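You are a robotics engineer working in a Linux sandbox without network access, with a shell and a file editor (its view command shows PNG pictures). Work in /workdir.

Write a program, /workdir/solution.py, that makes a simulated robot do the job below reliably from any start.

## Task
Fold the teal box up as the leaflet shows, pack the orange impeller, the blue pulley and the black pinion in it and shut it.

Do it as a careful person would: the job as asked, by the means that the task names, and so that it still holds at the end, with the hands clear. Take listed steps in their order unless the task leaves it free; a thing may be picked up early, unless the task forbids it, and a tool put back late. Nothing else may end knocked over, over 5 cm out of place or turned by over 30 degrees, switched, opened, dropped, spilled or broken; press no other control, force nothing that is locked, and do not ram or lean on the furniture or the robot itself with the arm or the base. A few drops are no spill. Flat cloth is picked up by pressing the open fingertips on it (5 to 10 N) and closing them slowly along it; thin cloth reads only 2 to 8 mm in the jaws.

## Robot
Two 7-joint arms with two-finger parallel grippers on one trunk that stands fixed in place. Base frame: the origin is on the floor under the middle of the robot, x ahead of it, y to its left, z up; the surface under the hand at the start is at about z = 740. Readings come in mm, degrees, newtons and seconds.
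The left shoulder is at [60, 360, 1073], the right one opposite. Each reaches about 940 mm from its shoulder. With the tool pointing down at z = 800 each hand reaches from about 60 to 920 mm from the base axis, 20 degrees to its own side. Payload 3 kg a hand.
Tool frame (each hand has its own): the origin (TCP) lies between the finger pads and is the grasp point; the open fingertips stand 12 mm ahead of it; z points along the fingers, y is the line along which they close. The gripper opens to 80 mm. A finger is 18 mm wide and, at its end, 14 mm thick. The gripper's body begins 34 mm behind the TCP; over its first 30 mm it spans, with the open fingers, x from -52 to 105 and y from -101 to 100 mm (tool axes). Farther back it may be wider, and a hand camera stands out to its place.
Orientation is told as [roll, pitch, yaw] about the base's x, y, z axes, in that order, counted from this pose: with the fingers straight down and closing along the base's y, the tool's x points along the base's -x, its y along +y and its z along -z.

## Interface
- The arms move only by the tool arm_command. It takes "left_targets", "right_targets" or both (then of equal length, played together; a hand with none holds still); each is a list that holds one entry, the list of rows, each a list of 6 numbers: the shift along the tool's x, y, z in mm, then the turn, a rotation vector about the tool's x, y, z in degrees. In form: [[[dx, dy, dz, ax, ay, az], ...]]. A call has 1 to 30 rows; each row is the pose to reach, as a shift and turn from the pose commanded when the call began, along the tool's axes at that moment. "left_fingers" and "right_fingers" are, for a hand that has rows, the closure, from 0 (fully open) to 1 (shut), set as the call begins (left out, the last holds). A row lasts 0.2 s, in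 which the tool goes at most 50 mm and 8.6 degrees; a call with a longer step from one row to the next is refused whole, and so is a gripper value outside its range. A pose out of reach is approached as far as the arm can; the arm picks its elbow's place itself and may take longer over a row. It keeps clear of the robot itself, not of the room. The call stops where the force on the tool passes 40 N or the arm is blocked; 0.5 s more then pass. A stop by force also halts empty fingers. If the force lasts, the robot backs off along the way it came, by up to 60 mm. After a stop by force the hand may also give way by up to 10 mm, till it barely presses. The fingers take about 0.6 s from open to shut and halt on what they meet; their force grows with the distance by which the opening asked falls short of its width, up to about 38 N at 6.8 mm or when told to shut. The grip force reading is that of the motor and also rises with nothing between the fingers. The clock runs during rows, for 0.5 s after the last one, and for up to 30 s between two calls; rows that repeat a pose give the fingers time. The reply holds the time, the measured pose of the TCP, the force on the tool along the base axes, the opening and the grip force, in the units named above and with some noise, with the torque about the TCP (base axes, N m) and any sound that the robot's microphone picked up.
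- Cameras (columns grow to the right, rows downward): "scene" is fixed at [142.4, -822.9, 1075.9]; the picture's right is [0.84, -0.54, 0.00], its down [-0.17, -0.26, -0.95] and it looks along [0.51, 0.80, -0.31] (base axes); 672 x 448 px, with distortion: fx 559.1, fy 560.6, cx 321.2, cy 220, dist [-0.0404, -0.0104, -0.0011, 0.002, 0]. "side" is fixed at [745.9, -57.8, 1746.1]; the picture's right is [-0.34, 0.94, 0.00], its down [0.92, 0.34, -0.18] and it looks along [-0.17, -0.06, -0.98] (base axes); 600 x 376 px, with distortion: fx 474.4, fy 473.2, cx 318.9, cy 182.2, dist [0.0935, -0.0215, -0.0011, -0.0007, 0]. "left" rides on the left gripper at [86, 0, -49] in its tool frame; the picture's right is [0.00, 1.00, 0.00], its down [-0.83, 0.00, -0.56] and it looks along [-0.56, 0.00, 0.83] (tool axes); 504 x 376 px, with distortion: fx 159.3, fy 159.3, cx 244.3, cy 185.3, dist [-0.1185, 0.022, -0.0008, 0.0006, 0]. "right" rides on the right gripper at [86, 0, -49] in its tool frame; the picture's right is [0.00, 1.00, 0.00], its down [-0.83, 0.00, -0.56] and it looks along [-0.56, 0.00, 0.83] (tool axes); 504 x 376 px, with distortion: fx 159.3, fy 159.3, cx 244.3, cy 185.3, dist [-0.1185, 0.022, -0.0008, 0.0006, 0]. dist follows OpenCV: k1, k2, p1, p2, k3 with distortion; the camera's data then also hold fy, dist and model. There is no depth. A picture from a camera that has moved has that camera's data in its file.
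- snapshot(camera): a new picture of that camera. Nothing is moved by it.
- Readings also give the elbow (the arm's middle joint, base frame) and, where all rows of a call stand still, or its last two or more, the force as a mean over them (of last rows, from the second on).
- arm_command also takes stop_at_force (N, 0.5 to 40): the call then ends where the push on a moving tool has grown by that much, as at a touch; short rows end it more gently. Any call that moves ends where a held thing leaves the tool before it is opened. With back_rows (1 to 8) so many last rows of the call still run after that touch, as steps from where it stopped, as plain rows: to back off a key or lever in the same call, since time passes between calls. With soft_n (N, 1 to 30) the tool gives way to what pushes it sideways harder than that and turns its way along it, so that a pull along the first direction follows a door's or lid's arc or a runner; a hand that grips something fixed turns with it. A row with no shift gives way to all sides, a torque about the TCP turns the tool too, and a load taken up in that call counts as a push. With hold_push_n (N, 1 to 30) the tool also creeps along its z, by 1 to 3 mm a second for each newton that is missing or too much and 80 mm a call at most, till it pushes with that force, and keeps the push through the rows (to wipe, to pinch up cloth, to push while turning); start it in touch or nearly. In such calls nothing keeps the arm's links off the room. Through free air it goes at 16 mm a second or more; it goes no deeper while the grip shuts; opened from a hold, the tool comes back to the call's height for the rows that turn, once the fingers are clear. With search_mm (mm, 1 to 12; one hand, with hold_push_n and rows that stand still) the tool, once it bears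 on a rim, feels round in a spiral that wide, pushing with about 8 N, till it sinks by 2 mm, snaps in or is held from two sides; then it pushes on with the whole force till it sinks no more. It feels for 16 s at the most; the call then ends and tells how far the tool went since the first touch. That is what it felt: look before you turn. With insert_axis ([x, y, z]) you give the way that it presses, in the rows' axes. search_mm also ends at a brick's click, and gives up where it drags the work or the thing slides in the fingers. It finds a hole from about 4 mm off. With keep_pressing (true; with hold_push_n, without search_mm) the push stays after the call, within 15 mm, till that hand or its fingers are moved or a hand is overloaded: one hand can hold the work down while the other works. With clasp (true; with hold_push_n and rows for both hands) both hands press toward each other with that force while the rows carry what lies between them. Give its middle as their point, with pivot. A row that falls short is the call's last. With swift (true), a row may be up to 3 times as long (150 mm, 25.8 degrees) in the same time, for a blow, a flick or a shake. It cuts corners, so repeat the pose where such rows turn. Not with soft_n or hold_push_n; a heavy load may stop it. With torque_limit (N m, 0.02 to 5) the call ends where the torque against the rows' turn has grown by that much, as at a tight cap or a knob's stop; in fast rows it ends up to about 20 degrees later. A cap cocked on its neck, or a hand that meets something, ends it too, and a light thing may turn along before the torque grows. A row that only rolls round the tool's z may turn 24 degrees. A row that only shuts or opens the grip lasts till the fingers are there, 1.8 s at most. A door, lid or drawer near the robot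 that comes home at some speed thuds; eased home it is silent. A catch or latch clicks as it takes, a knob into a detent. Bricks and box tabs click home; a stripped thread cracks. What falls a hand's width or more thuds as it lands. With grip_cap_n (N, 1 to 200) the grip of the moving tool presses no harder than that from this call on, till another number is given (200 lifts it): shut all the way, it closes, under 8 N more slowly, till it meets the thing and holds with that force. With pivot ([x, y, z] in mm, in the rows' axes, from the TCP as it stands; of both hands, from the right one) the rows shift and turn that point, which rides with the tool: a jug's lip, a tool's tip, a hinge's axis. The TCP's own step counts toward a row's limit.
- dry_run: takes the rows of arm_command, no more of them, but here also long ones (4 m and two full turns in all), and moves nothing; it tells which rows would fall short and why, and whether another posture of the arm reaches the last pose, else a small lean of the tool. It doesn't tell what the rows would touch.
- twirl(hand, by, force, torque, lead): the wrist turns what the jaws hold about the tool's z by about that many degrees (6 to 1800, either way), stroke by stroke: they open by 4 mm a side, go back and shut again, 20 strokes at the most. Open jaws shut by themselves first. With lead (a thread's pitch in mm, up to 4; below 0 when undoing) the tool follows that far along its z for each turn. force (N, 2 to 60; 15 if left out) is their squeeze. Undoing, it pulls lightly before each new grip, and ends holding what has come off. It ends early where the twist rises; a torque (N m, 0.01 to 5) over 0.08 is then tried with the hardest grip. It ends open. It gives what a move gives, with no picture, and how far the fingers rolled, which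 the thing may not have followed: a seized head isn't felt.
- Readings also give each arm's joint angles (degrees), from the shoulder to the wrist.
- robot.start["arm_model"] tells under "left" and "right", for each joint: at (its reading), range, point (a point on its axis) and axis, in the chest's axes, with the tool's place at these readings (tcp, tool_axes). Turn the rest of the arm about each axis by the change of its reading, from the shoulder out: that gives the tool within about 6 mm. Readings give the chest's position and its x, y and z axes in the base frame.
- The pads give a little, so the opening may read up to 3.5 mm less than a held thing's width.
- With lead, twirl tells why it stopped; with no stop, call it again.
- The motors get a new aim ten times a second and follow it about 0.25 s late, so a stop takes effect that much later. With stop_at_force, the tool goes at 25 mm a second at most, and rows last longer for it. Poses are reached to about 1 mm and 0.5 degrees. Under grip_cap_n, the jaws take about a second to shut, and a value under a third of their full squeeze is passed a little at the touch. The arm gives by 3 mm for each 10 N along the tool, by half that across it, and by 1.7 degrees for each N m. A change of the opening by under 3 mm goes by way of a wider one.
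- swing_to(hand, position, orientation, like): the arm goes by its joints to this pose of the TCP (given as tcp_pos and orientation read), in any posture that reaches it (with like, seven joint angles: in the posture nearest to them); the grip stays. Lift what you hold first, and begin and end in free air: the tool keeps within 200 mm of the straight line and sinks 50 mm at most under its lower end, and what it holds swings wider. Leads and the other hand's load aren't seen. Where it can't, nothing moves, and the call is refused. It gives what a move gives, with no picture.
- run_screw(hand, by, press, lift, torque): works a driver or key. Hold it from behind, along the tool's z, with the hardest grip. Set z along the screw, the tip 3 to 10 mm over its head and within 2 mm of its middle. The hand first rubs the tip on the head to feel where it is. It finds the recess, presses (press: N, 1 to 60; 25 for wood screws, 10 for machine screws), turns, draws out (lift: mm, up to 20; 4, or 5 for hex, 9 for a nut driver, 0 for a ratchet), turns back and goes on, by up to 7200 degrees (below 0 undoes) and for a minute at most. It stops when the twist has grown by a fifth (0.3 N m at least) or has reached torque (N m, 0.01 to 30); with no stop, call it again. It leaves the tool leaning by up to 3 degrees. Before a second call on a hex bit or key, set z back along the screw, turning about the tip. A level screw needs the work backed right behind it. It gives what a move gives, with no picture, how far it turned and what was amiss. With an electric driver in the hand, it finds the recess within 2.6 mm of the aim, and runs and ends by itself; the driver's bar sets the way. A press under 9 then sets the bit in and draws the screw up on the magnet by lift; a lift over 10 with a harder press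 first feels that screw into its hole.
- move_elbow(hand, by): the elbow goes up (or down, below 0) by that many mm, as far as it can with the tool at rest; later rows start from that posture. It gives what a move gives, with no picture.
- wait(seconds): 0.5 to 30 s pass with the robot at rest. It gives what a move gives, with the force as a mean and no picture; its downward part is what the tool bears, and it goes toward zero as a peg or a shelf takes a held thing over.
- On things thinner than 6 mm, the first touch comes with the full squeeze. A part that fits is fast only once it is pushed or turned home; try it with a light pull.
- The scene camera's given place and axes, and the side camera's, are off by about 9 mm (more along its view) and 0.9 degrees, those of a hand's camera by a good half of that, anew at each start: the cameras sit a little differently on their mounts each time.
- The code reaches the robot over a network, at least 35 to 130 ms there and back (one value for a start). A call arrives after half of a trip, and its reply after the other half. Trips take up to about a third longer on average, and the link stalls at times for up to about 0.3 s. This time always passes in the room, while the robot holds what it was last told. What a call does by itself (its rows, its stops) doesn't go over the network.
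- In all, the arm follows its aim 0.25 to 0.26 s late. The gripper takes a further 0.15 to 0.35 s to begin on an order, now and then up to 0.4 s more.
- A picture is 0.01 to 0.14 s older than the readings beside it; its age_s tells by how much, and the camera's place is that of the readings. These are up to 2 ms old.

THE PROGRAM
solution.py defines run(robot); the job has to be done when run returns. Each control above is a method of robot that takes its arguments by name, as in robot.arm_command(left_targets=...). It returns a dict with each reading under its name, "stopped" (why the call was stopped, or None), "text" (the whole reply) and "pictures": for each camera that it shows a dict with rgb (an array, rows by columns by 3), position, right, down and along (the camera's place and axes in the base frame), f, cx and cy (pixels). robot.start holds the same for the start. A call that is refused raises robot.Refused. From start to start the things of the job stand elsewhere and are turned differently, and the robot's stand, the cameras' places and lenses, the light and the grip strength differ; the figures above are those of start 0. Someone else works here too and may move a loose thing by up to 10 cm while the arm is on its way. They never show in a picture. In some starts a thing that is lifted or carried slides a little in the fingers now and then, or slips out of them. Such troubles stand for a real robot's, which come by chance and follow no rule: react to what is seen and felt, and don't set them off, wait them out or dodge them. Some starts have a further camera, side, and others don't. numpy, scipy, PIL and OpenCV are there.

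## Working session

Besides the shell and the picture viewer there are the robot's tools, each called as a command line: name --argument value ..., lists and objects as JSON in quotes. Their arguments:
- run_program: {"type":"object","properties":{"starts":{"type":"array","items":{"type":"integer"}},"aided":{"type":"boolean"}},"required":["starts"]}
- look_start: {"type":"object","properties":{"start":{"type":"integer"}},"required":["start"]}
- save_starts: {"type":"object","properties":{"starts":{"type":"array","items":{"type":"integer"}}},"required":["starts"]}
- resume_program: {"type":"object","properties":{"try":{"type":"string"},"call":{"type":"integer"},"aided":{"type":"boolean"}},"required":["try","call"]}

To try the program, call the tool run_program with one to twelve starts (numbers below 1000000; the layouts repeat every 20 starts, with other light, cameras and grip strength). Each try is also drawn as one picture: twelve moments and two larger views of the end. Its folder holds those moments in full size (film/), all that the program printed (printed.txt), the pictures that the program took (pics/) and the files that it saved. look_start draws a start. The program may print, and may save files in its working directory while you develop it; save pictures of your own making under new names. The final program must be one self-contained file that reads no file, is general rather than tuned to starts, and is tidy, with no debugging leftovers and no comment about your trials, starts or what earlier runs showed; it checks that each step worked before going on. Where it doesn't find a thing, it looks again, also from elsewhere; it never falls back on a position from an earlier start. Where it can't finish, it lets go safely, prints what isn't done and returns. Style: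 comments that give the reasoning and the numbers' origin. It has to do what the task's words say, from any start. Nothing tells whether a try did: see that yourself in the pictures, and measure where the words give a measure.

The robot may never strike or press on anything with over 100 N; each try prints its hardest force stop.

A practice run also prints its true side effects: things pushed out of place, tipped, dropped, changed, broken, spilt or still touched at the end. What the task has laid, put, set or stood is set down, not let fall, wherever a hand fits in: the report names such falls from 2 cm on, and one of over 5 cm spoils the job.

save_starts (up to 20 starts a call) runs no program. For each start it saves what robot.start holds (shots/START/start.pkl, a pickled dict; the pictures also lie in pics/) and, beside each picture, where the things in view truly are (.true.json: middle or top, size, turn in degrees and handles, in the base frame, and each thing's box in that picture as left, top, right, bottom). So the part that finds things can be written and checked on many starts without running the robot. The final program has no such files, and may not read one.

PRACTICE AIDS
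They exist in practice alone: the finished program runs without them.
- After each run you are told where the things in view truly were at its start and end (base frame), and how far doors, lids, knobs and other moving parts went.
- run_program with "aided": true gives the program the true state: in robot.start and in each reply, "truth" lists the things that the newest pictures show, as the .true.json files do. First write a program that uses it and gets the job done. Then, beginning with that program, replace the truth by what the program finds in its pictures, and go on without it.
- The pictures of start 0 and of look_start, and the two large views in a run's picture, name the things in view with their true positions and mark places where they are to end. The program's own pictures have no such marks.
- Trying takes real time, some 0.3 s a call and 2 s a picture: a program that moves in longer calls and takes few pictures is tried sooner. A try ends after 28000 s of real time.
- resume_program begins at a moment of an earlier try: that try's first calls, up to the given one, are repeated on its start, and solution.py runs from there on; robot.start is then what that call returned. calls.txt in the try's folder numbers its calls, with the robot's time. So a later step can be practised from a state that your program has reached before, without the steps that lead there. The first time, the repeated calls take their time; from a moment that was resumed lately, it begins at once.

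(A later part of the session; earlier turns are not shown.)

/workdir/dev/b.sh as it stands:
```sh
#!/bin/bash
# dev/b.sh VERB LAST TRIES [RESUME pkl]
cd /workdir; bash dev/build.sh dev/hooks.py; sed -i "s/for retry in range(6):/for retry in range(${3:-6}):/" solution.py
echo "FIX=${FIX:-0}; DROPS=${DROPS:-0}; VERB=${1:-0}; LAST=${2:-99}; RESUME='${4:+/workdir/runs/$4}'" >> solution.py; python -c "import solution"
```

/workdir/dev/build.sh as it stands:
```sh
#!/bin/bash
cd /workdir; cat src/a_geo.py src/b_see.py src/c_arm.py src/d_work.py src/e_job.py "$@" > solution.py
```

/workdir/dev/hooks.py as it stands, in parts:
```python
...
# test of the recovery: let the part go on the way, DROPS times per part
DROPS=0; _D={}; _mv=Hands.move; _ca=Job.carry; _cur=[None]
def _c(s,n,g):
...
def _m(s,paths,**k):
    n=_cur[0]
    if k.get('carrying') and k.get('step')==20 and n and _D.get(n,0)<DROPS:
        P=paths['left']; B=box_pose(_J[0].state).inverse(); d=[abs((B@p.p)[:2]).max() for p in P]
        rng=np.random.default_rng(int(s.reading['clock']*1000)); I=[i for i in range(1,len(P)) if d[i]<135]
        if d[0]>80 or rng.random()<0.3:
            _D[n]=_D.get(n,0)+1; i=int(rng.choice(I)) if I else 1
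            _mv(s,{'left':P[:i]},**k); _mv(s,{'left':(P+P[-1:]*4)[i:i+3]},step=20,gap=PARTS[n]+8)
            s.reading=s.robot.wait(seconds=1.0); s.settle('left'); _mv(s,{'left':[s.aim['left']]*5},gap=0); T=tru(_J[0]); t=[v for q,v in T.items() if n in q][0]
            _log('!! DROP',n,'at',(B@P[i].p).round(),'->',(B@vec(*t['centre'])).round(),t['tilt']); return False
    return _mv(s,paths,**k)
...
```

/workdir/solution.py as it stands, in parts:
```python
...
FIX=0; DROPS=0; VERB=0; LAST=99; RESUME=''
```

```bash
cd /workdir; cat src/c_arm.py src/d_work.py
```

```text
# ---------------------------------------------------------------- arms

DOWN = np.diag([-1.0, 1.0, -1.0])   # the tool's axes at orientation [0, 0, 0]
TIP = 12.4                          # fingertips ahead of the TCP
FINGER = 14.0                       # a fingertip's thickness
OUTWARD = {"left": -Y, "right": Y}  # each hand's own end of the box


def upright(camera, lean=0.0):
    """Fingers down, the hand's camera toward `camera`, and the hand leaning that way."""
    across = np.cross(-Z, camera)
    return turn(-across, lean) @ np.c_[camera, across, -Z]


def by_tips(R, point):
    """The pose that has the middle of the fingertips at a point."""
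    return Pose(point - TIP * R[:, 2], R)


def by_edge(R, point, facing, gap=0.0):
    """The pose that has a fingertip's outer edge, the one that looks along `facing`, at a point."""
    x, y, _ = facing @ R
    # Across the closing line the tips are chamfered, and reach 8 mm.
    edge = vec(0, np.sign(y) * (gap / 2 + FINGER), TIP) if abs(y) > 0.7 else vec(8 * np.sign(x), 0, TIP)
    return Pose(point - R @ edge, R)


class Arm:
    """An arm's kinematics, to choose where the elbow goes when the hands work close together."""

    def __init__(self, start, hand):
        model = start["arm_model"][hand]
        chest = Pose(start["chest position"], vec(*start["chest axes"]).T)
        self.sign = 1 if hand == "left" else -1
        self.zero, self.limits = vec(*model["at"]), vec(*model["range"]).T
        self.points, self.axes = chest @ model["point"], vec(*model["axis"]) @ chest.R.T
        self.tool = chest @ Pose(model["tcp"], vec(*model["tool_axes"]).T)

    def forward(self, joints):
        """The tool's pose, and a point on each joint's axis and its direction."""
        moved, points, axes = Pose(), [], []
        for point, axis, angle in zip(self.points, self.axes, joints - self.zero):
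            points.append(moved @ point)
            axes.append(moved.R @ axis)
            moved = moved @ about(point, axis, angle)
        return moved @ self.tool, vec(*points), vec(*axes)

    def swivel(self, points):
        """How far the elbow is swung outward from its highest place."""
        line, elbow = points[4] - points[0], points[3] - points[0]
        line /= np.linalg.norm(line)
        up = Z - line * line[2]
        return np.degrees(np.arctan2(self.sign * np.cross(up, line) @ elbow, up @ elbow))

    def inverse(self, pose, swivel):
        """Joint angles for a pose, by damped Newton steps from a bent arm; None if out of reach."""
        def error(joints):
            tool, points, _ = self.forward(joints)
            return np.r_[(pose.p - tool.p) / 5, rotation_vector(pose.R @ tool.R.T), swivel - self.swivel(points)]

        dx, dy, _ = pose.p - self.points[0]
        heading = np.degrees(np.arctan2(-self.sign * dy, dx))
        twist = np.degrees(np.arctan2(self.sign * pose.R[1, 0], -pose.R[0, 0]))
        joints = vec(heading - swivel, 35, 1.3 * swivel, 120, -1.3 * swivel, 25,
                     (heading - twist + 225) % 360 - 225)
        for _ in range(20):
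            now = error(joints)
            if abs(now).max() < 0.2:
                return joints
            slope = vec(*((now - error(joints + 0.01 * d)) / 0.01 for d in np.eye(7))).T
            step = np.linalg.solve(slope.T @ slope + 1e-3 * np.eye(7), slope.T @ now)
            joints = np.clip(joints + step * min(1, 20 / abs(step).max()), *self.limits)
        return None

    def hull(self, joints):
        """Balls (x, y, z, radius) that cover the shoulder, the arm's middle and the wrist."""
        tool, points, axes = self.forward(joints)
        shoulder, elbow, wrist = points[0], points[3], points[4]
        fore = axes[4] * np.sign(axes[4] @ (wrist - elbow))
        inner, along = -self.sign * axes[5], tool.R[:, 2]
        flange = tool.p - 210 * along
        parts = ([(shoulder - 300 * Z, shoulder, 70), (shoulder - 70 * axes[1], shoulder + 70 * axes[1], 62)],
                 [(shoulder, points[2], 60), (elbow - 55 * axes[3], elbow + 55 * axes[3], 60),
                  (wrist - 380 * fore, wrist - 200 * fore, 58)],
                 [(wrist - 190 * fore + 65 * inner, wrist + 88 * inner, 45), (wrist + 40 * inner, flange, 52),
                  (flange - 35 * along, flange + 70 * along, 48)])
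        return [np.vstack([np.linspace([*a, r], [*b, r], 6) for a, b, r in part]) for part in parts]


def gap_between(a, b):
    return (np.linalg.norm(a[:, None, :3] - b[:, :3], axis=2) - a[:, None, 3] - b[:, 3]).min()


class Hands:
    """Moves in the base frame. Rows count from the commanded pose, so that is kept in `aim`."""

    def __init__(self, robot):
        self.robot, self.reading = robot, robot.start
        self.arms = {hand: Arm(robot.start, hand) for hand in HANDS}
        self.gains = {hand: colour_gains(robot.start["pictures"][hand]) for hand in HANDS}
        self.aim = {hand: self.pose(hand) for hand in HANDS}
        self.pushes, self.clicks = {}, 0

    def pose(self, hand):
        R = Rotation.from_euler("xyz", self.reading[f"{hand}_orientation"], degrees=True)
        return Pose(self.reading[f"{hand}_tcp_pos"], R.as_matrix() @ DOWN)

    def gap(self, hand):
        return self.reading[f"{hand}_finger_gap"]

    def view(self, hand):
        return View(hand, self.robot.snapshot(camera=hand)["pictures"][hand], self.gains[hand])

    def settle(self, hand):
        """In free air the hand is where it was told to be, so the reading renews the aim."""
        self.aim[hand] = self.pose(hand)

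    def rows(self, hand, poses, step):
        """Straight lines through the poses, in rows of at most `step` mm and 8 degrees."""
        rows = [self.aim[hand]]
        for pose in poses:
            last = rows[-1]
            swing = rotation_vector(last.R.T @ pose.R)
            length = max(np.linalg.norm(pose.p - last.p) / step, np.linalg.norm(swing) / 8)
            rows += [Pose(last.p + t * (pose.p - last.p), last.R @ turn(swing, t))
                     for t in np.linspace(0, 1, int(length) + 2)[1:]]
        return rows[1:]

    def move(self, paths, gap=None, step=35, roughly=False, carrying=False, **options):
        """Play {hand: poses}. True if a touch that was asked for ended it; other stops are faults.

        A move to get clear may go `roughly`: near its own shoulder a hand can't rise far.
        When `carrying`, the move ends where the load is lost.
        """
        for hand in paths:
            self.pushes[hand] = options if "keep_pressing" in options else None
        while paths:
            paths = {hand: self.rows(hand, poses, step) for hand, poses in paths.items()}
            played, order = min(30, max(map(len, paths.values()))), dict(options)
            for hand, rows in paths.items():
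                rows += rows[-1:] * (played - len(rows))
                relative = [self.aim[hand].inverse() @ row for row in rows[:played]]
                order[f"{hand}_targets"] = [[[*row.p, *rotation_vector(row.R)] for row in relative]]
                if gap is not None:
                    order[f"{hand}_fingers"] = 1 - gap / 80
            self.reading = self.robot.arm_command(**order)
            self.clicks += str(self.reading.get("heard")).count("click")
            stop, short = self.reading["stopped"] or "", "out of reach" in self.reading["text"]
            for hand, rows in paths.items():
                adrift = stop or short or "hold_push_n" in options
                self.aim[hand] = self.pose(hand) if adrift else rows[played - 1]
            lost = "left the tool" in stop
            if short and roughly or lost and carrying:
                break
            if short:
                raise Fault("a pose is out of reach")
            if "was asked" in stop:
                return True
            if stop:
                # Card that springs out of the fingers counts as lost too; callers read the gap.
                if not (lost or self.press_again(stop, paths)):
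                    raise Fault(stop)
                played = int(stop.split("row ")[1].split()[0]) - 1
            paths = {hand: rows[played:] for hand, rows in paths.items() if rows[played:]}
        return False

    def press_again(self, stop, moving):
        """A jolt may trip the force stop of the hand that holds the card down, and that ends its
        push. It is taken up again, once and more gently. False if that wasn't the trouble."""
        for hand, push in self.pushes.items():
            if push and hand not in moving and f"({hand} hand)" in stop:
                self.settle(hand)
                self.move({hand: [self.aim[hand]] * 9}, **{**push, "hold_push_n": 0.7 * push["hold_push_n"]})
                self.pushes[hand] = None
                return True
        return False

    def best_elbows(self, pairs):
        """The room between the arms, and the elbow swivels that give it, for (left, right) poses."""
        hulls = {}
        for (i, hand), swivel in product(enumerate(HANDS), (0, 15, 30, 45)):
            joints = [self.arms[hand].inverse(pair[i], swivel) for pair in pairs]
            if all(q is not None for q in joints):
                hulls[hand, swivel] = [self.arms[hand].hull(q) for q in joints]
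        best = (-np.inf, 0, 0)
        for left, right in product((0, 15, 30, 45), repeat=2):
            if ("left", left) in hulls and ("right", right) in hulls:
                # The robot lets a wrist come no nearer to its own shoulder than 70 mm in this hull.
                room = min(min(gap_between(np.vstack(a), np.vstack(b)), gap_between(a[0], a[2]) - 60,
                               gap_between(b[0], b[2]) - 60)
                           for a, b in zip(hulls["left", left], hulls["right", right]))
                best = max(best, (min(room, 60) - 0.05 * (left + right), left, right))
        return best

    def set_elbow(self, hand, swivel):
        """Swing the elbow while the tool stays; later rows keep that posture."""
        arm, pose = self.arms[hand], self.pose(hand)
        if abs(arm.swivel(arm.forward(vec(*self.reading[f"{hand}_joint angles"]))[1]) - swivel) < 8:
            return
        joints = arm.inverse(pose, swivel)
        if joints is not None:
            try:
                self.reading = self.robot.swing_to(hand=hand, position=list(pose.p), like=list(joints),
                                                   orientation=self.reading[f"{hand}_orientation"])
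            except self.robot.Refused:
                return
            self.settle(hand)



# ---------------------------------------------------------------- working on the box

PARK = {"left": Pose((0, -200, 170), upright(-Y)), "right": Pose((0, 260, 170), upright(Y))}


class Bench:
    """Looks and moves in the box's frame."""

    def __init__(self, robot):
        self.hands = Hands(robot)
        self.state = dict.fromkeys([*PANELS, *MOUNTS, *PLACE], 0.0)
        self.swivels = dict.fromkeys(HANDS, 0)
        self.views = []

    def look(self, **expected):
        """Fit the box's place, and the creases named, starting from their expected angles."""
        expected = {name.replace("_", " "): angle for name, angle in expected.items()}
        views = [self.hands.view(hand) for hand in HANDS]
        guess, free = {**self.state, **expected}, {**PLACE, **dict.fromkeys(expected, 15.0)}
        for view in views:
            # Right beside the card, a millimetre's error would cost more pixels than all the rest.
            view.weight = min(1, np.linalg.norm(rims(guess, [Z])[0] - view.given.p, axis=1).min() / 80) ** 2
        state, agreeing = min((fit(views, first, free) for first in (guess, search(views, guess, free))),
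                              key=lambda found: misfit(views, found[0], guess))
        if agreeing < 30:
            raise Fault("the box doesn't look as it should")
        moved = np.linalg.norm(box_pose(state).p - box_pose(self.state).p)
        self.state, self.views = state, views
        return moved

    def aim(self, hand):
        return box_pose(self.state).inverse() @ self.hands.aim[hand]

    def move(self, hand, *poses, **options):
        box = box_pose(self.state)
        return self.hands.move({hand: [box @ pose for pose in poses]}, **options)

    def grip(self, hand, gap, **options):
        """Set the opening; the jaws need up to 0.75 s to begin and 0.6 s to get there."""
        self.move(hand, *[self.aim(hand)] * 6, gap=gap, **options)
        return self.hands.gap(hand)

    def push(self, hand, way, force, *poses):
        """Push one way with a steady force, at rest or through the poses, and keep on pushing."""
        self.move(hand, *(poses or [self.aim(hand)] * 9), hold_push_n=force, keep_pressing=True,
                  insert_axis=list(way @ self.aim(hand).R))

    def leave(self, hand, shift):
        """Step off a contact into free air."""
        self.hands.settle(hand)
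        self.move(hand, *[self.aim(hand) + shift] * 2, roughly=True)
        self.hands.settle(hand)

    def let_go(self, hand, gap):
        self.grip(hand, gap, grip_cap_n=200)
        self.leave(hand, 60 * Z)

    def hover(self, hand, pose, gap):
        """Go over a pose, with the fingertips well above the 54 mm walls."""
        self.move(hand, pose.at_height(140), gap=gap, roughly=True)
        self.hands.settle(hand)
        # On the way the robot has let the elbow drift. Swinging it back may dip the tool by 50 mm.
        self.hands.set_elbow(hand, self.swivels[hand])
        self.move(hand, pose.at_height(90))
        self.hands.settle(hand)

    def descend(self, hand, pose):
        """Go straight down to a pose, feeling for what may be in the way. True if it got there."""
        self.move(hand, pose.at_height(self.aim(hand).p[2]))
        self.move(hand, pose, step=5, stop_at_force=7)
        return self.aim(hand).p[2] < pose.p[2] + 4

    def lower(self, hand, pose):
        if not self.descend(hand, pose):
            raise Fault(f"something is in the {hand} hand's way")

    def hold_down(self, hand, pose, force):
        """Press the fingertips on the card, which they touch at this pose."""
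        self.lower(hand, pose + 9 * Z)
        if not self.move(hand, pose + -5 * Z, step=3, stop_at_force=3):
            raise Fault("the card isn't under the fingers")
        # Built up in one go, the push would overshoot toward the 40 N at which the robot stops.
        self.push(hand, -Z, 0.7 * force)
        self.push(hand, -Z, force)

    def release(self, hand, height):
        """End a hold. The push is eased first, as a quick start adds a sideways jerk to it."""
        with suppress(Fault):  # a force stop ends the push as well
            self.push(hand, -Z, 5)
        self.leave(hand, height * Z)

    def pinch(self, hand, pose, thickness):
        """Shut the fingers on a standing wall."""
        self.move(hand, *[pose] * 6, gap=0)
        if not thickness - 2.5 < self.hands.gap(hand) < thickness + 4:
            raise Fault("the wall isn't between the fingers")

    def square_frame(self):
        """Like the box's frame, but square to the robot and where both arms have room."""
        return on_table(np.clip(self.state["x"], 460, 540), self.state["y"], 180)

    def park(self, *hands):
        """Lift each hand to its own end, from where its camera sees the whole box."""
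        clear = max(rims(self.state, [Z])[0][:, 2].max() + 45, TABLE + 90)
        for hand in hands:
            if self.hands.aim[hand].p[2] < clear:
                self.hands.move({hand: [self.hands.aim[hand].at_height(clear)]}, roughly=True)
        goals = {hand: self.square_frame() @ PARK[hand] for hand in hands}
        self.hands.move({hand: [goal.at_height(max(goal.p[2], clear))] for hand, goal in goals.items()})
        for hand in hands:
            self.hands.settle(hand)

    def stance(self, *plans):
        """Of several plans {hand: poses}, take the roomiest, and set the elbows for it."""
        box = box_pose(self.state)
        rated = [self.hands.best_elbows([(box @ left, box @ right)
                                         for left, right in product(plan["left"], plan["right"])])
                 for plan in plans]
        room, *swivels = max(rated)
        if room == -np.inf:
            raise Fault("the box lies out of the hands' reach")
        self.swivels = dict(zip(HANDS, swivels))
        for hand, swivel in self.swivels.items():
            self.hands.set_elbow(hand, swivel)
        return rated.index(max(rated))

    def check_unmoved(self):
        if self.look() > 15:
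            raise Fault("the box has been moved")


class Crease:
    """How one flat panel is folded over: one hand holds the blank down, the other's shut fingers
    lift the panel's edge at a spot along the crease."""

    def __init__(self, name, over, holder, hold, spot, peel, fold=None):
        self.name, self.over, self.holder, self.hold = name, over, holder, hold
        self.lifter = HANDS[holder == "left"]
        panel = PANELS[name]
        self.out, self.axis, self.length = panel.out, panel.axis, panel.length
        self.hinge = panel.hinge + spot
        # Tilted by 2 degrees, the fingertip meets the table with its leading edge only.
        self.peel = turn(panel.axis, 2) @ peel
        self.fold = self.peel if fold is None else turn(panel.axis, 2) @ fold

    def beside(self, z):
        """The finger 6 mm off the flat panel's edge."""
        point = self.hinge * (1, 1, 0) + self.out * (self.length + 6) + z * Z
        return by_edge(self.peel, point, -self.out)

    def on_edge(self, angle, bite):
        """The fingertip low on the cut edge, and pushed `bite` inward."""
        point = self.hinge + turn(self.axis, angle) @ (self.length * self.out - 1.1 * Z) - bite * self.out
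        return by_edge(self.peel, point, -self.out)

    def behind(self, angle, lead=0.0, depth=9.0):
        """The finger behind the panel, its tip `depth` below the edge, and `lead` further in."""
        radius, drop = (self.length, depth) if angle <= 90 else (self.length - depth, 0)
        point = (self.hinge + self.out * (radius * cos(angle) + CARD / 2 * sin(angle) - lead)
                 + Z * (radius * sin(angle) - CARD / 2 * cos(angle) - drop))
        return by_edge(self.fold, point, -self.out)

    def plan(self):
        return {self.holder: [self.hold], self.lifter: [self.beside(0), self.behind(self.over)]}


def side_pose(side, point, R):
    """A pose by a side wall held at 88 degrees; point is (outward, Y, up from the crease)."""
    panel = PANELS[f"{side} side"]
    return Pose(panel.hinge, turn(panel.axis, -2)) @ Pose(point * (panel.out + Y + Z), R)


def lid_pose(wall, lid, reach, tilt, wing=45.0, clear=0.0, aside=0.0, roll=None):
    """The right hand, 76 mm open, behind the lid, for these angles of back wall and lid.

    One fingertip is on the lid's back, `reach` from its crease (`clear` off it), the other on the
    far wing, 36 mm from its crease (`aside` off it); the hand is rolled to touch both. The fingers
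    lean back from the upright by `tilt`. Under a lid that is still low, they bear its front edge.
    """
    along, back = vec(0, cos(wall + lid), sin(wall + lid)), vec(0, sin(wall + lid), -cos(wall + lid))
    if roll is None:
        roll = np.degrees(np.arcsin((36 * sin(wing) + CARD / 2 * (1 - cos(wing)) + clear) / 76))
    closing, behind = -cos(roll) * X - sin(roll) * back, -sin(roll) * X + cos(roll) * back
    slope = wall + lid - 90 + tilt
    z, x = -cos(slope) * along - sin(slope) * behind, -sin(slope) * along + cos(slope) * behind
    crease = PANELS["back wall"].hinge + PANELS["back wall"].length * vec(0, cos(wall), sin(wall))
    foot = (crease + (CARD / 2 + clear) * back
            - X * (77.1 + 36 * cos(wing) + CARD / 2 * sin(wing) + aside - 76 * cos(roll)))
    tip = foot + reach * along if slope >= 0 else foot + 163 * along + (163 - reach) * z
    return by_tips(np.c_[x, np.cross(z, x), z], tip + 38 * closing + np.interp(slope, (0, 60), (8, 5)) * x)


def on_lid(angle, reach):
    """The right hand pressing the lid down to this angle, with its outer finger beside the box."""
    return lid_pose(90, angle, reach, 15, 92, aside=20, roll=0)


def intrusion(pose, points, gap, foot):
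    """How far each point reaches up into a part in the hand, its fingers or its body (with 7 mm
    to spare all round). The part's foot is `foot` ahead of the TCP."""
    x, y, z = ((points - pose.p) @ pose.R).T
    return np.select([np.hypot(x, y) < 34, (abs(x) < 16) & (abs(y) < gap / 2 + 28),
                      (-58 < x) & (x < 111) & (abs(y) < 107)], [foot, TIP, -34], -np.inf) - z
```

```bash
cd /workdir; cat src/a_geo.py src/b_see.py
```

```text
"""Fold the teal mailer box, pack the impeller, the pulley and the pinion, and shut it.

The program keeps a model of the box (its place and the angle of each crease) and fits it to the
hand cameras' pictures after each step. All hand poses are laid out in the box's frame: the origin
is on the table under the middle of the floor, X points to the side nearer the robot, Y to the lid.
The left hand works from the front (-Y), the right hand from the lid's end. Units: mm, degrees, N.
"""
from contextlib import suppress
from functools import partial
from itertools import product

import cv2
import numpy as np
from scipy.ndimage import maximum_filter1d
from scipy.optimize import least_squares
from scipy.spatial.transform import Rotation

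X, Y, Z = np.eye(3)
HANDS = ("left", "right")
SIDES = ("near", "far")
TABLE = 740.0
PARTS = {"impeller": 52.0, "pinion": 52.0, "pulley": 46.0}  # diameters; none is over 27 high


class Fault(Exception):
    """A step did not go as it should."""


# ---------------------------------------------------------------- geometry

def vec(*values):
    return np.array(values, float)


def cos(degrees):
    return np.cos(np.radians(degrees))


def sin(degrees):
    return np.sin(np.radians(degrees))


def turn(axis, degrees):
    return cv2.Rodrigues(axis * np.radians(degrees))[0]


def rotation_vector(R):
    return np.degrees(cv2.Rodrigues(R)[0][:, 0])


class Pose:
    """A place p and an attitude R. `a @ b` chains poses or carries points; `a + v` shifts."""

    def __init__(self, p=(0, 0, 0), R=np.eye(3)):
        self.p, self.R = vec(*p), R

    def __matmul__(self, other):
        if isinstance(other, Pose):
            return Pose(self @ other.p, self.R @ other.R)
        return np.asarray(other) @ self.R.T + self.p

    def __add__(self, shift):
        return Pose(self.p + shift, self.R)

    def inverse(self):
        return Pose(-self.p @ self.R, self.R.T)

    def at_height(self, z):
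        return Pose((*self.p[:2], z), self.R)


def about(point, axis, degrees):
    R = turn(axis, degrees)
    return Pose(point - R @ point, R)


def on_table(x, y, yaw):
    return Pose((x, y, TABLE), turn(Z, yaw))


# ---------------------------------------------------------------- the box

CARD = 3.0


class Panel:
    """A stiff piece of the blank, as it lies flat. Its crease runs through the card's middle."""

    def __init__(self, parent, out, crease, outline):
        self.parent, self.out, self.outline = parent, out, vec(*outline)
        self.hinge = out * crease + Z * CARD / 2
        self.axis = np.cross(out, Z)
        self.length = (self.outline @ out[:2]).max() - crease


def mirrored(*half):
    return [*half, *[(-x, y) for x, y in half[::-1]]]


def blank():
    """The panels, with the blank's measures as read off pictures taken from above."""
    tabs = (76, -193), (61, -193), (61, -196), (28, -196), (28, -193)
    panels = {
        "floor": Panel(None, Y, 0, mirrored((81.5, -86.5), (81.5, 86.4))),
        "front wall": Panel("floor", -Y, 86.5, mirrored((83, -86.5), (83, -139.3))),
        "wall top": Panel("front wall", -Y, 137.8, mirrored((78.9, -137.8), (78.9, -144.3))),
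        "inner wall": Panel("wall top", -Y, 144.3, mirrored((78.9, -144.3), *tabs)),
        "back wall": Panel("floor", Y, 86.4, mirrored((81.5, 86.4), (81.5, 137.6))),
        "lid": Panel("back wall", Y, 137.6, mirrored((78, 137.6), (78, 302.3))),
        "flap": Panel("lid", Y, 300.5, mirrored((72.3, 300.5), (61, 344.6))),
    }
    side = (81.5, -84.7), (132.6, -84.7), (132.6, 84.7), (81.5, 84.7)
    ear = (84.8, 83.2), (130.7, 83.2), (130.7, 121.5), (121, 142.8), (84.8, 142.8)
    wing = (77.1, 144.5), (89, 148.3), (97, 155), (108.4, 169.6), (120.2, 193), (120.2, 279), (77.1, 294.5)
    for name, sx in zip(SIDES, (1, -1)):
        panels[f"{name} side"] = Panel("floor", sx * X, 81.5, vec(*side) * (sx, 1))
        panels[f"{name} wing"] = Panel("lid", sx * X, 77.1, vec(*wing) * (sx, 1))
        for end, sy in (("front", -1), ("back", 1)):
            panels[f"{name} {end} ear"] = Panel(f"{name} side", sy * Y, 83.2, vec(*ear) * (sx, sy))
    return panels


PANELS = blank()
BLANK = [(-135, 135, -145, 145), (-80, 80, -197, 0), (-122, 122, 0, 346)]  # rectangles round it


def frames(state):
    """Where each panel's flat outline has gone, in the box's frame, for these crease angles."""
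    moved = {"floor": Pose()}
    for name, panel in PANELS.items():
        if panel.parent:
            moved[name] = moved[panel.parent] @ about(panel.hinge, panel.axis, state[name])
    return moved


def box_pose(state):
    return on_table(state["x"], state["y"], state["yaw"])


def rim_points(outline):
    """Points every 5 mm round an outline."""
    flat = np.vstack([np.linspace(a, b, int(np.linalg.norm(b - a) / 5) + 1, endpoint=False)
                      for a, b in zip(outline, np.roll(outline, -1, axis=0))])
    return np.c_[flat, np.zeros(len(flat))]


RIMS = {name: rim_points(panel.outline) for name, panel in PANELS.items()}
RIM_ENDS = np.cumsum([len(rim) for rim in RIMS.values()])[:-1]


def rims(state, eyes):
    """For each eye, all rim points in the base frame. The card's cut edge is dark, so the teal
    ends at the rim of the face that is turned to the eye."""
    box = box_pose(state)
    placed = [(box @ moved, RIMS[name]) for name, moved in frames(state).items()]
    return [np.vstack([pose @ (rim + Z * CARD * ((eye - pose.p) @ pose.R[:, 2] > CARD / 2))
                       for pose, rim in placed]) for eye in eyes]

# ---------------------------------------------------------------- seeing

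# A hand camera sits about 5 mm and 0.5 degrees off its given place. The six errors of each are
# part of the state (shifts, then turns, in the camera's axes), with these spreads.
MOUNTS = {f"{hand} {i}": 6.0 if i < 3 else 0.8 for hand in HANDS for i in range(6)}
PLACE = {"x": 20.0, "y": 20.0, "yaw": 6.0}


def chroma(rgb):
    """Red and blue against green. Unlike brightness, these ratios hold in shade."""
    r, g, b = cv2.split(rgb)
    return (r - g) / (r + g + 6), (b - g) / (b + g + 6)


def colour_gains(picture):
    """The gains that undo a camera's cast: they give the table's wood its usual red and blue."""
    rgb = cv2.blur(picture["rgb"][:200].astype(np.float32), (5, 5))
    red, blue = chroma(rgb)
    wood = rgb[(blue < -0.05) & (red > -0.03) & (red < 0.22)]
    if len(wood) < 1000:
        return vec(1, 1, 1)
    return vec(1.18, 1, 0.75) / np.median(wood / wood[:, 1:2], axis=0)


class View:
    """One hand camera picture, sorted by colour."""

    def __init__(self, hand, picture, gains):
        self.hand = hand
        self.given = Pose(picture["position"],
                          vec(picture["right"], picture["down"], picture["along"]).T)
        self.focal = vec(picture["f"], picture["fy"])
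        self.centre = vec(picture["cx"], picture["cy"])
        self.distortion = picture["dist"]
        self.weight = 1.0
        rgb = cv2.GaussianBlur((picture["rgb"] * gains).astype(np.float32), (0, 0), 0.7)
        rgb[265:] = 0  # the gripper's own body
        self.contrast = rgb[..., 1] - rgb[..., 0]
        # (red, blue) is about (-0.31, 0) on the card, (0.08, -0.14) on the table, (0.32, -0.35) on
        # the impeller, (-0.2, 0.22) on the pulley and (0, 0) on the pinion and the robot; the
        # limits lie between these.
        red, blue = chroma(rgb)
        self.teal = (red < -0.15) & (blue < 0.11)
        self.wood = (blue < -0.085) & (red > 0.02) & (red < 0.16)
        # The floor has the table's hue and the leaflet the pinion's; brightness tells them apart.
        bright = rgb[..., 1] / (np.percentile(rgb[..., 1] * self.wood, 95) + 1)
        self.table = self.wood & (bright > 0.65)
        grey = (abs(red) < 0.08) & (abs(blue - 0.015) < 0.085)
        self.colour = {"impeller": red >= 0.16, "pulley": blue >= 0.1,
                       "pinion": grey & (bright > 0) & (bright < 0.8)}
        self.colour["pinion"][int(self.centre[1]) + 36:] = False  # the finger pads are as dark

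    def camera(self, state):
        error = vec(*(state[f"{self.hand} {i}"] for i in range(6)))
        return self.given @ Pose(error[:3], turn(error[3:], 1))

    def project(self, state, points):
        """Pixels of base frame points. What lies behind the camera lands far outside."""
        local = self.camera(state).inverse() @ points
        depth = np.maximum(local[..., 2], np.hypot(local[..., 0], local[..., 1]) / 3 + 1e-6)
        x, y = local[..., 0] / depth, local[..., 1] / depth
        k1, k2, p1, p2, k3 = self.distortion
        r2 = x * x + y * y
        radial = 1 + r2 * (k1 + r2 * (k2 + r2 * k3))
        return np.stack([x * radial + 2 * p1 * x * y + p2 * (r2 + 2 * x * x),
                         y * radial + 2 * p2 * x * y + p1 * (r2 + 2 * y * y)],
                        axis=-1) * self.focal + self.centre

    def outline(self, state):
        return self.project(state, rims(state, [self.given.p])[0])

    def silhouette(self, pixels, zoom=1):
        mask = np.zeros(np.multiply(self.teal.shape, zoom), np.uint8)
        for rim in np.split(np.round(((pixels + 0.5) * zoom - 0.5) * 16).astype(np.int32), RIM_ENDS):
            cv2.fillPoly(mask, [rim], 1, shift=4)
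        return mask

    def edges(self, state, reach):
        """Pair the model's outline with card-to-table edges up to `reach` pixels from it.

        Gives the rim points' numbers, their outward normals in the picture, and how far along
        its normal each edge lies. An edge against anything but wood may be the robot's.
        """
        points, normals = self.outline(state), []
        for rim in np.split(points, RIM_ENDS):
            ahead = np.roll(rim, -1, axis=0) - np.roll(rim, 1, axis=0)
            sense = np.sign(cv2.contourArea(rim.astype(np.float32), True))
            normals.append(sense * ahead[:, ::-1] * (1, -1))
        normals = np.vstack(normals)
        normals /= np.linalg.norm(normals, axis=1, keepdims=True) + 1e-9
        beyond = (points + normals * vec(1.5, 4)[:, None, None]) * 2 + 0.5
        bare = ~sample(self.silhouette(points, 2), beyond).any(axis=0)
        steps = np.arange(-reach - 3, reach + 3.1, 0.5)
        lines = points[:, None] + normals[:, None] * steps[:, None]
        profile = sample(self.contrast, lines, cv2.INTER_LINEAR)
        slope = profile[:, 4:-8] - profile[:, 8:-4]
        valid = sample(self.teal, lines)[:, :-12] * sample(self.wood, lines)[:, 12:]
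        best = (slope * valid).argmax(axis=1)
        found = np.flatnonzero(bare & valid.any(axis=1))
        # The edge is the middle of the slope round its steepest place; the blur of the dark cut
        # edge takes 0.3 pixels off the card.
        weight = np.maximum(slope, 0) ** 2 * (abs(np.arange(slope.shape[1]) - best[:, None]) <= 4)
        offset = weight @ steps[6:-6] / (weight.sum(axis=1) + 1e-9) + 0.3
        return found, normals[found], ((points * normals).sum(axis=1) + offset)[found]

    def mismatch(self, state):
        """Pixels that show table where the model has card, or card where it has none."""
        model = self.silhouette(self.outline(state)) > 0
        return np.count_nonzero(model & self.wood) + np.count_nonzero(self.teal & ~model)


def sample(image, pixels, method=cv2.INTER_NEAREST):
    return cv2.remap(np.asarray(image, np.float32), pixels.astype(np.float32), None, method)


def misfit(views, state, guess):
    """The mismatch, and a price for each crease that strays from its guess. Card on card shows no
    edge, so a hidden panel would swing anywhere for a few stray pixels; one that sticks out where
    it shouldn't costs 200 and more."""
    return (sum(view.weight * view.mismatch(state) for view in views)
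            + sum(min(80, 0.1 * (state[name] - guess[name]) ** 2) for name in PANELS))


def search(views, guess, free):
    """Coarse fit: step each free value (name: spread) for as long as that lessens the misfit.
    Once the box's place is near, the creases are also tried over their whole range."""
    state, best = guess, misfit(views, guess, guess)
    for share, angles in ((1, ()), (0.5, ()), (0.2, range(-20, 121, 10))):
        improved = True
        while improved:
            improved = False
            for name, spread in free.items():
                steps = state[name] + share * spread, state[name] - share * spread
                for value in (*steps, *(angles if name in PANELS else ())):
                    cost = misfit(views, {**state, name: value}, guess)
                    if cost < best - 20:
                        state, best, improved = {**state, name: value}, cost, True
    return state


def fit(views, state, free):
    """Fine fit of the free values (name: spread) to the edges. Also gives how many edges agree."""
    spread = vec(*free.values())
    first = values = vec(*(state[name] for name in free))

    def errors(trial_values, pairs, scale):
        trial = {**state, **dict(zip(free, trial_values))}
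        off = np.concatenate([(view.project(trial, points[found]) * normals).sum(axis=1) - target
                              for view, points, (found, normals, target)
                              in zip(views, rims(trial, [view.given.p for view in views]), pairs)])
        # Cauchy's loss: an edge that is far off has been paired wrongly, and counts little.
        return np.r_[np.sign(off) * scale * np.sqrt(np.log1p((off / scale) ** 2)),
                     2 * (trial_values - first) / spread]

    for reach in (12, 6, 3, 3):
        pairs = [view.edges(state, reach) for view in views]
        result = least_squares(errors, values, x_scale=spread, max_nfev=10, args=(pairs, reach / 4))
        values = result.x
        state = {**state, **dict(zip(free, values))}
    return state, np.count_nonzero(abs(result.fun[:-len(free)]) < 0.75)


# The table is mapped in cells of 4 mm; rows run along the base's x, columns along its y.
CELL = 4.0
GRID = np.stack(np.meshgrid(np.arange(200, 1050, CELL), np.arange(-900, 600, CELL), [TABLE],
                            indexing="ij"), axis=-1)[:, :, 0]


def cells(points):
    """Column and row of base frame points in the map."""
    return np.round((points - GRID[0, 0])[..., 1::-1] / CELL).astype(np.int32)


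def cell_of(point):
    return tuple(cells(point)[::-1])


def count(views, state, mask, height=0.0):
    """For each cell, in how many views mask(view) holds that high over the table."""
    return sum(sample(mask(view), view.project(state, GRID + height * Z)) for view in views)


def overlap(area, shape):
    """For each cell, the share of a shape, centred there, that lies in the area."""
    return cv2.filter2D(np.float32(area), -1, np.float32(shape) / np.sum(shape),
                        borderType=cv2.BORDER_CONSTANT)


def ring(inner, outer):
    radius = np.hypot(*np.mgrid[-15:16, -15:16]) * CELL
    return (radius >= inner) & (radius <= outer)


def distance_to(point):
    return np.linalg.norm((GRID - point)[..., :2], axis=-1)


def best_cell(score):
    return np.unravel_index(score.argmax(), score.shape)


def find_blank(views, state):
    """The flat blank's rough place: its outline is tried everywhere on the map, at every turn."""
    votes = np.clip(count(views, state, lambda view: view.teal * 1.0 - view.wood), -1, 1)
    best = (-np.inf,)
    for yaw in range(0, 360, 4):
        shape = np.zeros((191, 191), np.uint8)
        for panel in PANELS.values():
            corners = panel.outline @ turn(Z, yaw)[:2, :2].T / CELL + 95
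            cv2.fillPoly(shape, [np.round(corners[:, ::-1]).astype(np.int32)], 1)
        score = overlap(votes, shape)
        best = max(best, (score.max(), *GRID[best_cell(score)][:2], yaw))
    return {**state, "x": best[1], "y": best[2], "yaw": best[3]} if best[0] > 0.55 else None


def find_part(views, state, name, near, within):
    """The cells that a part covers, or None: a patch of its colour with ground round it.

    Other things have these colours too, but are larger, or farther from where the part belongs.
    """
    ground = count(views, state, lambda view: view.wood | view.teal, 11) > 0
    coloured = {part: (count(views, state, lambda view: view.colour[part], 11) > 0) & ~ground
                for part in PARTS}
    # The robot is as grey as the pinion, and may hide another part in one of the views.
    coloured["pinion"] &= ~coloured["impeller"] & ~coloured["pulley"]
    others = np.any([coloured[part] for part in PARTS if part != name], axis=0)
    score = overlap(coloured[name], ring(0, 15)) * overlap(ground | others, ring(36, 46))
    score *= distance_to(near) < within
    cell = best_cell(score - distance_to(near) / 1000)
    if score[cell] < 0.6:
        return None
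    patch = GRID[cell][None]
    for _ in range(3):
        patch = GRID[coloured[name] & (distance_to(patch.mean(axis=0)) < 34)]
    return patch


def cover(pose, zone):
    """The cells under a zone, a list of rectangles (X from, X to, Y from, Y to) in a frame."""
    mask = np.zeros(GRID.shape[:2], np.uint8)
    for x0, x1, y0, y1 in zone:
        cv2.fillPoly(mask, [cells(pose @ vec((x0, y0, 0), (x1, y0, 0), (x1, y1, 0), (x0, y1, 0)))], 1)
    return mask > 0


def distance_from(area):
    return CELL * cv2.distanceTransform(np.uint8(~area), cv2.DIST_L2, 5)


def map_table(views, state, parts):
    """The cells that are free for the job, and those where something else stands on the table."""
    wood = np.uint8(count(views, state, lambda view: view.table) > 0)
    _, islands, sizes, _ = cv2.connectedComponentsWithStats(
        cv2.morphologyEx(wood, cv2.MORPH_OPEN, np.ones((5, 5))))
    wood = np.uint8(np.isin(islands, np.flatnonzero(sizes[:, cv2.CC_STAT_AREA] > 500)[1:]))
    top = cv2.fillConvexPoly(0 * wood, cv2.convexHull(cv2.findNonZero(wood)), 1)
    free = wood | cover(box_pose(state), BLANK)
    for place in parts:
        free |= distance_to(place) < 38
    taken = cv2.morphologyEx(top & (1 - free), cv2.MORPH_OPEN, np.ones((5, 5)))
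    return top > taken, taken > 0
```

```bash
cd /workdir; for s in 150 141 146 151 143; do echo == $s; grep -nE "^#1[2-5]|DROP|!!|^end" runs/068_start$s/log.txt | head -14 | cut -c1-170; done; FIX=563 DROPS=0 bash dev/b.sh 0 14 6 068_start150/step12.pkl
```

```text
== 150
45:#12 pack the impeller call 466 t=737
46:!! [479] Trying to pack the impeller: row 4 steps farther than a row can; nothing moved
47:!! [497] Trying to pack the impeller: the impeller doesn't stay in its place
48:!! [513] Trying to pack the impeller: the impeller doesn't stay in its place
49:!! [529] Trying to pack the impeller: the impeller doesn't stay in its place
50:!! [546] Trying to pack the impeller: the impeller doesn't stay in its place
51:!! [562] Trying to pack the impeller: the impeller doesn't stay in its place
52:end 565 898.2
== 141
49:#12 pack the impeller call 448 t=700
50:!! DROP impeller at [-98. -44.  85.] -> [-103.  -93.   28.] {'size': [52.0, 52.0, 24.0], 'tilt': 63} seen True
51:!! [465] Trying to pack the impeller: the impeller isn't in the hand
52:!! [482] Trying to pack the impeller: the impeller isn't in the hand
53:!! [499] Trying to pack the impeller: the impeller isn't in the hand
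54:!! [514] Trying to pack the impeller: the impeller isn't in the hand
55:!! [529] Trying to pack the impeller: the impeller isn't in the hand
56:!! [544] Trying to pack the impeller: the impeller isn't in the hand
57:end 548 868.2
== 146
30:!! [322] Trying to fold the near wing: stopped in row 9 (left hand): the force on the tool passed its limit at 43 N (the readings are from after the stop); the command
48:#12 pack the impeller call 505 t=844
50:!! [519] Trying to pack the impeller: row 1 steps farther than a row can; nothing moved
53:!! DROP impeller at [-134.  -93.   80.] -> [-132.  -85.   12.] {'size': [52.0, 52.0, 24.0], 'tilt': 0} seen True
54:!! [553] Trying to pack the impeller: the impeller isn't in the hand
55:#13 pack the pinion call 576 t=968
56:!! DROP pinion at [ 51. -71.  86.] -> [ 53. -28.  16.] {'size': [52.0, 52.0, 26.0], 'tilt': 180} seen True
57:!! [593] Trying to pack the pinion: the pinion isn't in the hand
58:!! [614] Trying to pack the pinion: the pinion isn't in the hand
59:!! [636] Trying to pack the pinion: the pinion isn't in the hand
60:!! [658] Trying to pack the pinion: the pinion isn't in the hand
61:!! [680] Trying to pack the pinion: the pinion isn't in the hand
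62:!! [702] Trying to pack the pinion: the pinion isn't in the hand
63:end 705 1197.5
== 151
38:#12 pack the impeller call 442 t=723
39:!! DROP impeller at [ -66. -123.   86.] -> [ -64. -123.   12.] {'size': [52.0, 52.0, 24.0], 'tilt': 0} seen True
40:!! [459] Trying to pack the impeller: the impeller isn't in the hand
43:!! [489] Trying to pack the impeller: row 1 steps farther than a row can; nothing moved
46:#13 pack the pinion call 525 t=864
47:!! DROP pinion at [ -78. -120.   86.] -> [ -76. -119.   13.] {'size': [52.0, 52.0, 26.0], 'tilt': 0} seen True
48:!! [542] Trying to pack the pinion: the pinion isn't in the hand
52:!! DROP pinion at [  8. -20.  79.] -> [18. -8. 16.] {'size': [52.0, 52.0, 26.0], 'tilt': 0} seen True
53:!! [575] Trying to pack the pinion: the pinion isn't in the hand
54:#14 pack the pulley call 596 t=990
55:!! DROP pulley at [-101.  -96.   91.] -> [-105. -108.   13.] {'size': [46.0, 46.0, 27.0], 'tilt': 0} seen True
56:!! [613] Trying to pack the pulley: the pulley isn't in the hand
57:!! DROP pulley at [ -9. -41.  91.] -> [-35. -50.  16.] {'size': [46.0, 46.0, 27.0], 'tilt': 0} seen True
58:!! [634] Trying to pack the pulley: the pulley isn't in the hand
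== 143
46:#12 pack the impeller call 465 t=755
47:!! DROP impeller at [ -66. -123.   86.] -> [ -66. -115.   12.] {'size': [52.0, 52.0, 24.0], 'tilt': 0} seen True
48:!! [482] Trying to pack the impeller: the impeller isn't in the hand
49:!! DROP impeller at [-44. -29.  85.] -> [-30.  -0.  15.] {'size': [52.0, 52.0, 24.0], 'tilt': 0} seen True
50:!! [504] Trying to pack the impeller: the impeller isn't in the hand
51:#13 pack the pinion call 525 t=853
52:!! DROP pinion at [-58. -75.  86.] -> [-45. -29.  18.] {'size': [52.0, 52.0, 26.0], 'tilt': 163} seen True
53:!! [542] Trying to pack the pinion: the pinion isn't in the hand
54:!! [558] Trying to pack the pinion: the pinion doesn't stay in its place
55:!! [575] Trying to pack the pinion: the pinion doesn't stay in its place
56:!! [592] Trying to pack the pinion: the pinion doesn't stay in its place
57:!! [608] Trying to pack the pinion: the pinion doesn't stay in its place
58:!! [624] Trying to pack the pinion: the pinion doesn't stay in its place
59:end 627 1035.5
```

resume_program --try "068_start150" --call 563 --aided true

```text
start 150: the program ran to its end; ended at 1051 s after 82 calls; force stops 0; side effects: none; picture: runs/069_start150/film.png
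truly, at the start (base frame, mm): teal box middle [590.0, -52.0, 741.0], turned -172.0 degrees; orange impeller middle [569.0, 101.0, 755.0], turned -179.0 degrees; teal box inside top [590.0, -54.0, 743.0], turned -172.0 degrees; blue pulley middle [584.0, 201.0, 753.0], turned 113.0 degrees; black pinion middle [769.0, 100.0, 753.0], turned -104.0 degrees; teal box lid middle [619.0, -269.0, 741.0], turned to 0.0 degrees (shut 90.0, open 0.0); box leaflet middle [837.0, -190.0, 873.0], turned -88.0 degrees; teal box back wall middle [605.0, -163.0, 741.0], turned to -0.0 degrees (shut 90.0, open 0.0); teal box right lid wing middle [523.0, -285.0, 741.0], turned to 0.0 degrees (shut 90.0, open 0.0); teal box left lid wing middle [715.0, -260.0, 741.0], turned to 0.0 degrees (shut 90.0, open 0.0); teal box right back ear middle [499.0, -177.0, 741.0], turned to 0.0 degrees (shut 90.0, open 0.0); teal box lid flap middle [632.0, -371.0, 741.0], turned to 0.0 degrees (shut 90.0, open 0.0); teal box left back ear middle [711.0, -149.0, 741.0], turned to 0.0 degrees (shut 90.0, open 0.0); teal box inner wall middle [568.0, 116.0, 741.0], turned to 0.0 degrees (shut 90.0, open 0.0); teal box right side middle [484.0, -66.0, 741.0], turned to 0.0 degrees (shut 90.0, open 0.0); teal box left side middle [696.0, -38.0, 741.0], turned to 0.0 degrees (shut 90.0, open 0.0)
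truly, at the end (base frame, mm): teal box middle [523.0, -53.0, 741.0], turned 179.0 degrees; orange impeller middle [552.0, -69.0, 755.0], turned -85.0 degrees; teal box inside top [523.0, -54.0, 743.0], turned 179.0 degrees; blue pulley middle [524.0, -18.0, 756.0], turned 23.0 degrees; black pinion middle [491.0, -68.0, 756.0], turned -104.0 degrees; teal box left side middle [605.0, -54.0, 767.0], turned to 88.7 degrees (shut 90.0, open 0.0); teal box lid flap middle [519.0, -346.0, 812.0], turned to 80.8 degrees (shut 90.0, open 0.0); teal box left back ear middle [575.0, -135.0, 768.0], turned to 93.2 degrees (shut 90.0, open 0.0); teal box left front ear middle [577.0, 30.0, 768.0], turned to 89.6 degrees (shut 90.0, open 0.0); teal box wall top middle [524.0, 31.0, 793.0], turned to 79.8 degrees (shut 90.0, open 0.0); teal box lid middle [520.0, -268.0, 773.0], turned to -1.5 degrees (shut 90.0, open 0.0); teal box right lid wing middle [444.0, -266.0, 793.0], turned to 92.2 degrees (shut 90.0, open 0.0); teal box inner wall middle [524.0, 27.0, 769.0], turned to 99.3 degrees (shut 90.0, open 0.0); teal box left lid wing middle [611.0, -269.0, 787.0], turned to 45.0 degrees (shut 90.0, open 0.0); teal box front wall middle [524.0, 34.0, 767.0], turned to 89.5 degrees (shut 90.0, open 0.0); teal box back wall middle [521.0, -164.0, 748.0], turned to 14.6 degrees (shut 90.0, open 0.0)
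truly, parts that move: teal box lid turns from 90 (shut) to 0 (open) degrees: 0 at the start, -2 to 7.1 on the way, -1.5 at the end; teal box back wall turns from 90 (shut) to 0 (open) degrees: -0 at the start, -1.2 to 15.6 on the way, 14.6 at the end; teal box right lid wing turns from 90 (shut) to 0 (open) degrees: 0 at the start, 0 to 172 on the way, 92.2 at the end; teal box left lid wing turns from 90 (shut) to 0 (open) degrees: 0 at the start, 0 to 89.1 on the way, 45 at the end; teal box right back ear turns from 90 (shut) to 0 (open) degrees: 0 at the start, -40 to 172 on the way, 91.8 at the end; teal box lid flap turns from 90 (shut) to 0 (open) degrees: 0 at the start, 0 to 152.9 on the way, 80.8 at the end; teal box left back ear turns from 90 (shut) to 0 (open) degrees: 0 at the start, -22.9 to 172 on the way, 93.2 at the end; teal box inner wall turns from 90 (shut) to 0 (open) degrees: 0 at the start, 0 to 109.9 on the way, 99.3 at the end
ALL STEPS DONE
```

```bash
cd /workdir; cat runs/069_start150/log.txt | cut -c1-190
```

```text
#12 pack the impeller call 566 t=904
  locate 573 impeller [-47 -41] true [-48 -40  28] t97 axis [ 1. -0.]
  NUDGE 573 impeller 2
  locate 581 impeller [-29 -42] true [-29 -41  15] t180 
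  locate 587 impeller [-36 -43] true [-35 -42  15] t180 
  NUDGE 587 impeller 24
  locate 595 impeller [-16 -10] true [-15  -9  15] t180 
#13 pack the pinion call 606 t=974
  look 610 524,-54,179 mv5 err 1,-1,0 n 351  | 
  locate 615 pinion [-253 -207] true [-253 -207   13] t0 
#14 pack the pulley call 626 t=1012
  locate 634 pulley [ -68 -272] true [ -67 -272   13] t0 
end 645 1050.8
```

```bash
cd /workdir; python - <<'E'
import re
s=open('dev/hooks.py').read()
s=s.replace("rng=np.random.default_rng(int(s.reading['clock']*1000)); I=[i for i in range(1,len(P)) if d[i]<135]","rng=np.random.default_rng(int(s.reading['clock']*1000)+SEED); I=[i for i in range(1,len(P)) if d[i]<115]")
s=s.replace("DROPS=0; _D={}","DROPS=0; SEED=0; _D={}")
open('dev/hooks.py','w').write(s)
s=open('dev/b.sh').read()
s=s.replace('echo "FIX=','echo "SEED=${SEED:-0}; FIX=')
open('dev/b.sh','w').write(s)
E
SEED=1 FIX=563 DROPS=3 bash dev/b.sh 0 14 8 068_start150/step12.pkl
```

```text
(no output)
```

resume_program --try "068_start150" --call 563 --aided true

```text
start 150: the program ran to its end; ended at 1169 s after 185 calls; force stops 0; side effects: none; picture: runs/070_start150/film.png
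truly, at the start (base frame, mm): teal box middle [590.0, -52.0, 741.0], turned -172.0 degrees; orange impeller middle [569.0, 101.0, 755.0], turned -179.0 degrees; teal box inside top [590.0, -54.0, 743.0], turned -172.0 degrees; blue pulley middle [584.0, 201.0, 753.0], turned 113.0 degrees; black pinion middle [769.0, 100.0, 753.0], turned -104.0 degrees; teal box lid middle [619.0, -269.0, 741.0], turned to 0.0 degrees (shut 90.0, open 0.0); box leaflet middle [837.0, -190.0, 873.0], turned -88.0 degrees; teal box back wall middle [605.0, -163.0, 741.0], turned to -0.0 degrees (shut 90.0, open 0.0); teal box right lid wing middle [523.0, -285.0, 741.0], turned to 0.0 degrees (shut 90.0, open 0.0); teal box left lid wing middle [715.0, -260.0, 741.0], turned to 0.0 degrees (shut 90.0, open 0.0); teal box right back ear middle [499.0, -177.0, 741.0], turned to 0.0 degrees (shut 90.0, open 0.0); teal box lid flap middle [632.0, -371.0, 741.0], turned to 0.0 degrees (shut 90.0, open 0.0); teal box left back ear middle [711.0, -149.0, 741.0], turned to 0.0 degrees (shut 90.0, open 0.0); teal box inner wall middle [568.0, 116.0, 741.0], turned to 0.0 degrees (shut 90.0, open 0.0); teal box right side middle [484.0, -66.0, 741.0], turned to 0.0 degrees (shut 90.0, open 0.0); teal box left side middle [696.0, -38.0, 741.0], turned to 0.0 degrees (shut 90.0, open 0.0)
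truly, at the end (base frame, mm): teal box middle [403.0, -139.0, 741.0], turned -164.0 degrees; orange impeller middle [435.0, -146.0, 755.0], turned -70.0 degrees; teal box inside top [403.0, -140.0, 743.0], turned -164.0 degrees; blue pulley middle [596.0, 217.0, 753.0], turned 115.0 degrees; black pinion middle [766.0, 140.0, 753.0], turned -103.0 degrees; teal box lid flap middle [482.0, -420.0, 816.0], turned to 80.8 degrees (shut 90.0, open 0.0); teal box right lid wing middle [387.0, -365.0, 795.0], turned to 92.2 degrees (shut 90.0, open 0.0); teal box lid middle [461.0, -346.0, 775.0], turned to -1.3 degrees (shut 90.0, open 0.0); teal box left lid wing middle [548.0, -321.0, 790.0], turned to 45.0 degrees (shut 90.0, open 0.0); teal box back wall middle [433.0, -246.0, 748.0], turned to 15.5 degrees (shut 90.0, open 0.0); teal box left side middle [482.0, -117.0, 767.0], turned to 88.8 degrees (shut 90.0, open 0.0); teal box left back ear middle [476.0, -203.0, 768.0], turned to 93.2 degrees (shut 90.0, open 0.0); teal box right back ear middle [373.0, -232.0, 768.0], turned to 91.8 degrees (shut 90.0, open 0.0); teal box wall top middle [380.0, -58.0, 793.0], turned to 79.8 degrees (shut 90.0, open 0.0); teal box inner wall middle [381.0, -62.0, 769.0], turned to 99.3 degrees (shut 90.0, open 0.0); teal box front wall middle [379.0, -55.0, 767.0], turned to 89.5 degrees (shut 90.0, open 0.0)
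truly, parts that move: teal box lid turns from 90 (shut) to 0 (open) degrees: 0 at the start, -1.4 to 0 on the way, -1.3 at the end; teal box back wall turns from 90 (shut) to 0 (open) degrees: -0 at the start, -0 to 15.5 on the way, 15.5 at the end; teal box right lid wing turns from 90 (shut) to 0 (open) degrees: 0 at the start, 0 to 92.3 on the way, 92.2 at the end; teal box left lid wing turns from 90 (shut) to 0 (open) degrees: 0 at the start, 0 to 45 on the way, 45 at the end; teal box right back ear turns from 90 (shut) to 0 (open) degrees: 0 at the start, 0 to 91.8 on the way, 91.8 at the end; teal box lid flap turns from 90 (shut) to 0 (open) degrees: 0 at the start, 0 to 80.8 on the way, 80.8 at the end; teal box left back ear turns from 90 (shut) to 0 (open) degrees: 0 at the start, 0 to 93.2 on the way, 93.2 at the end; teal box inner wall turns from 90 (shut) to 0 (open) degrees: 0 at the start, 0 to 99.3 on the way, 99.3 at the end
Trying to pack the pinion: the pinion isn't in the hand
Trying to pack the pinion: a pose is out of reach
Trying to pack the pinion: the pinion isn't in sight
Trying to pack the pinion: the pinion isn't in sight
Trying to pack the pinion: the pinion isn't in sight
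Trying to pack the pinion: the pinion isn't in sight
Trying to pack the pinion: the pinion isn't in sight
Trying to pack the pinion: the pinion isn't in sight
FAILED pack the pinion
```

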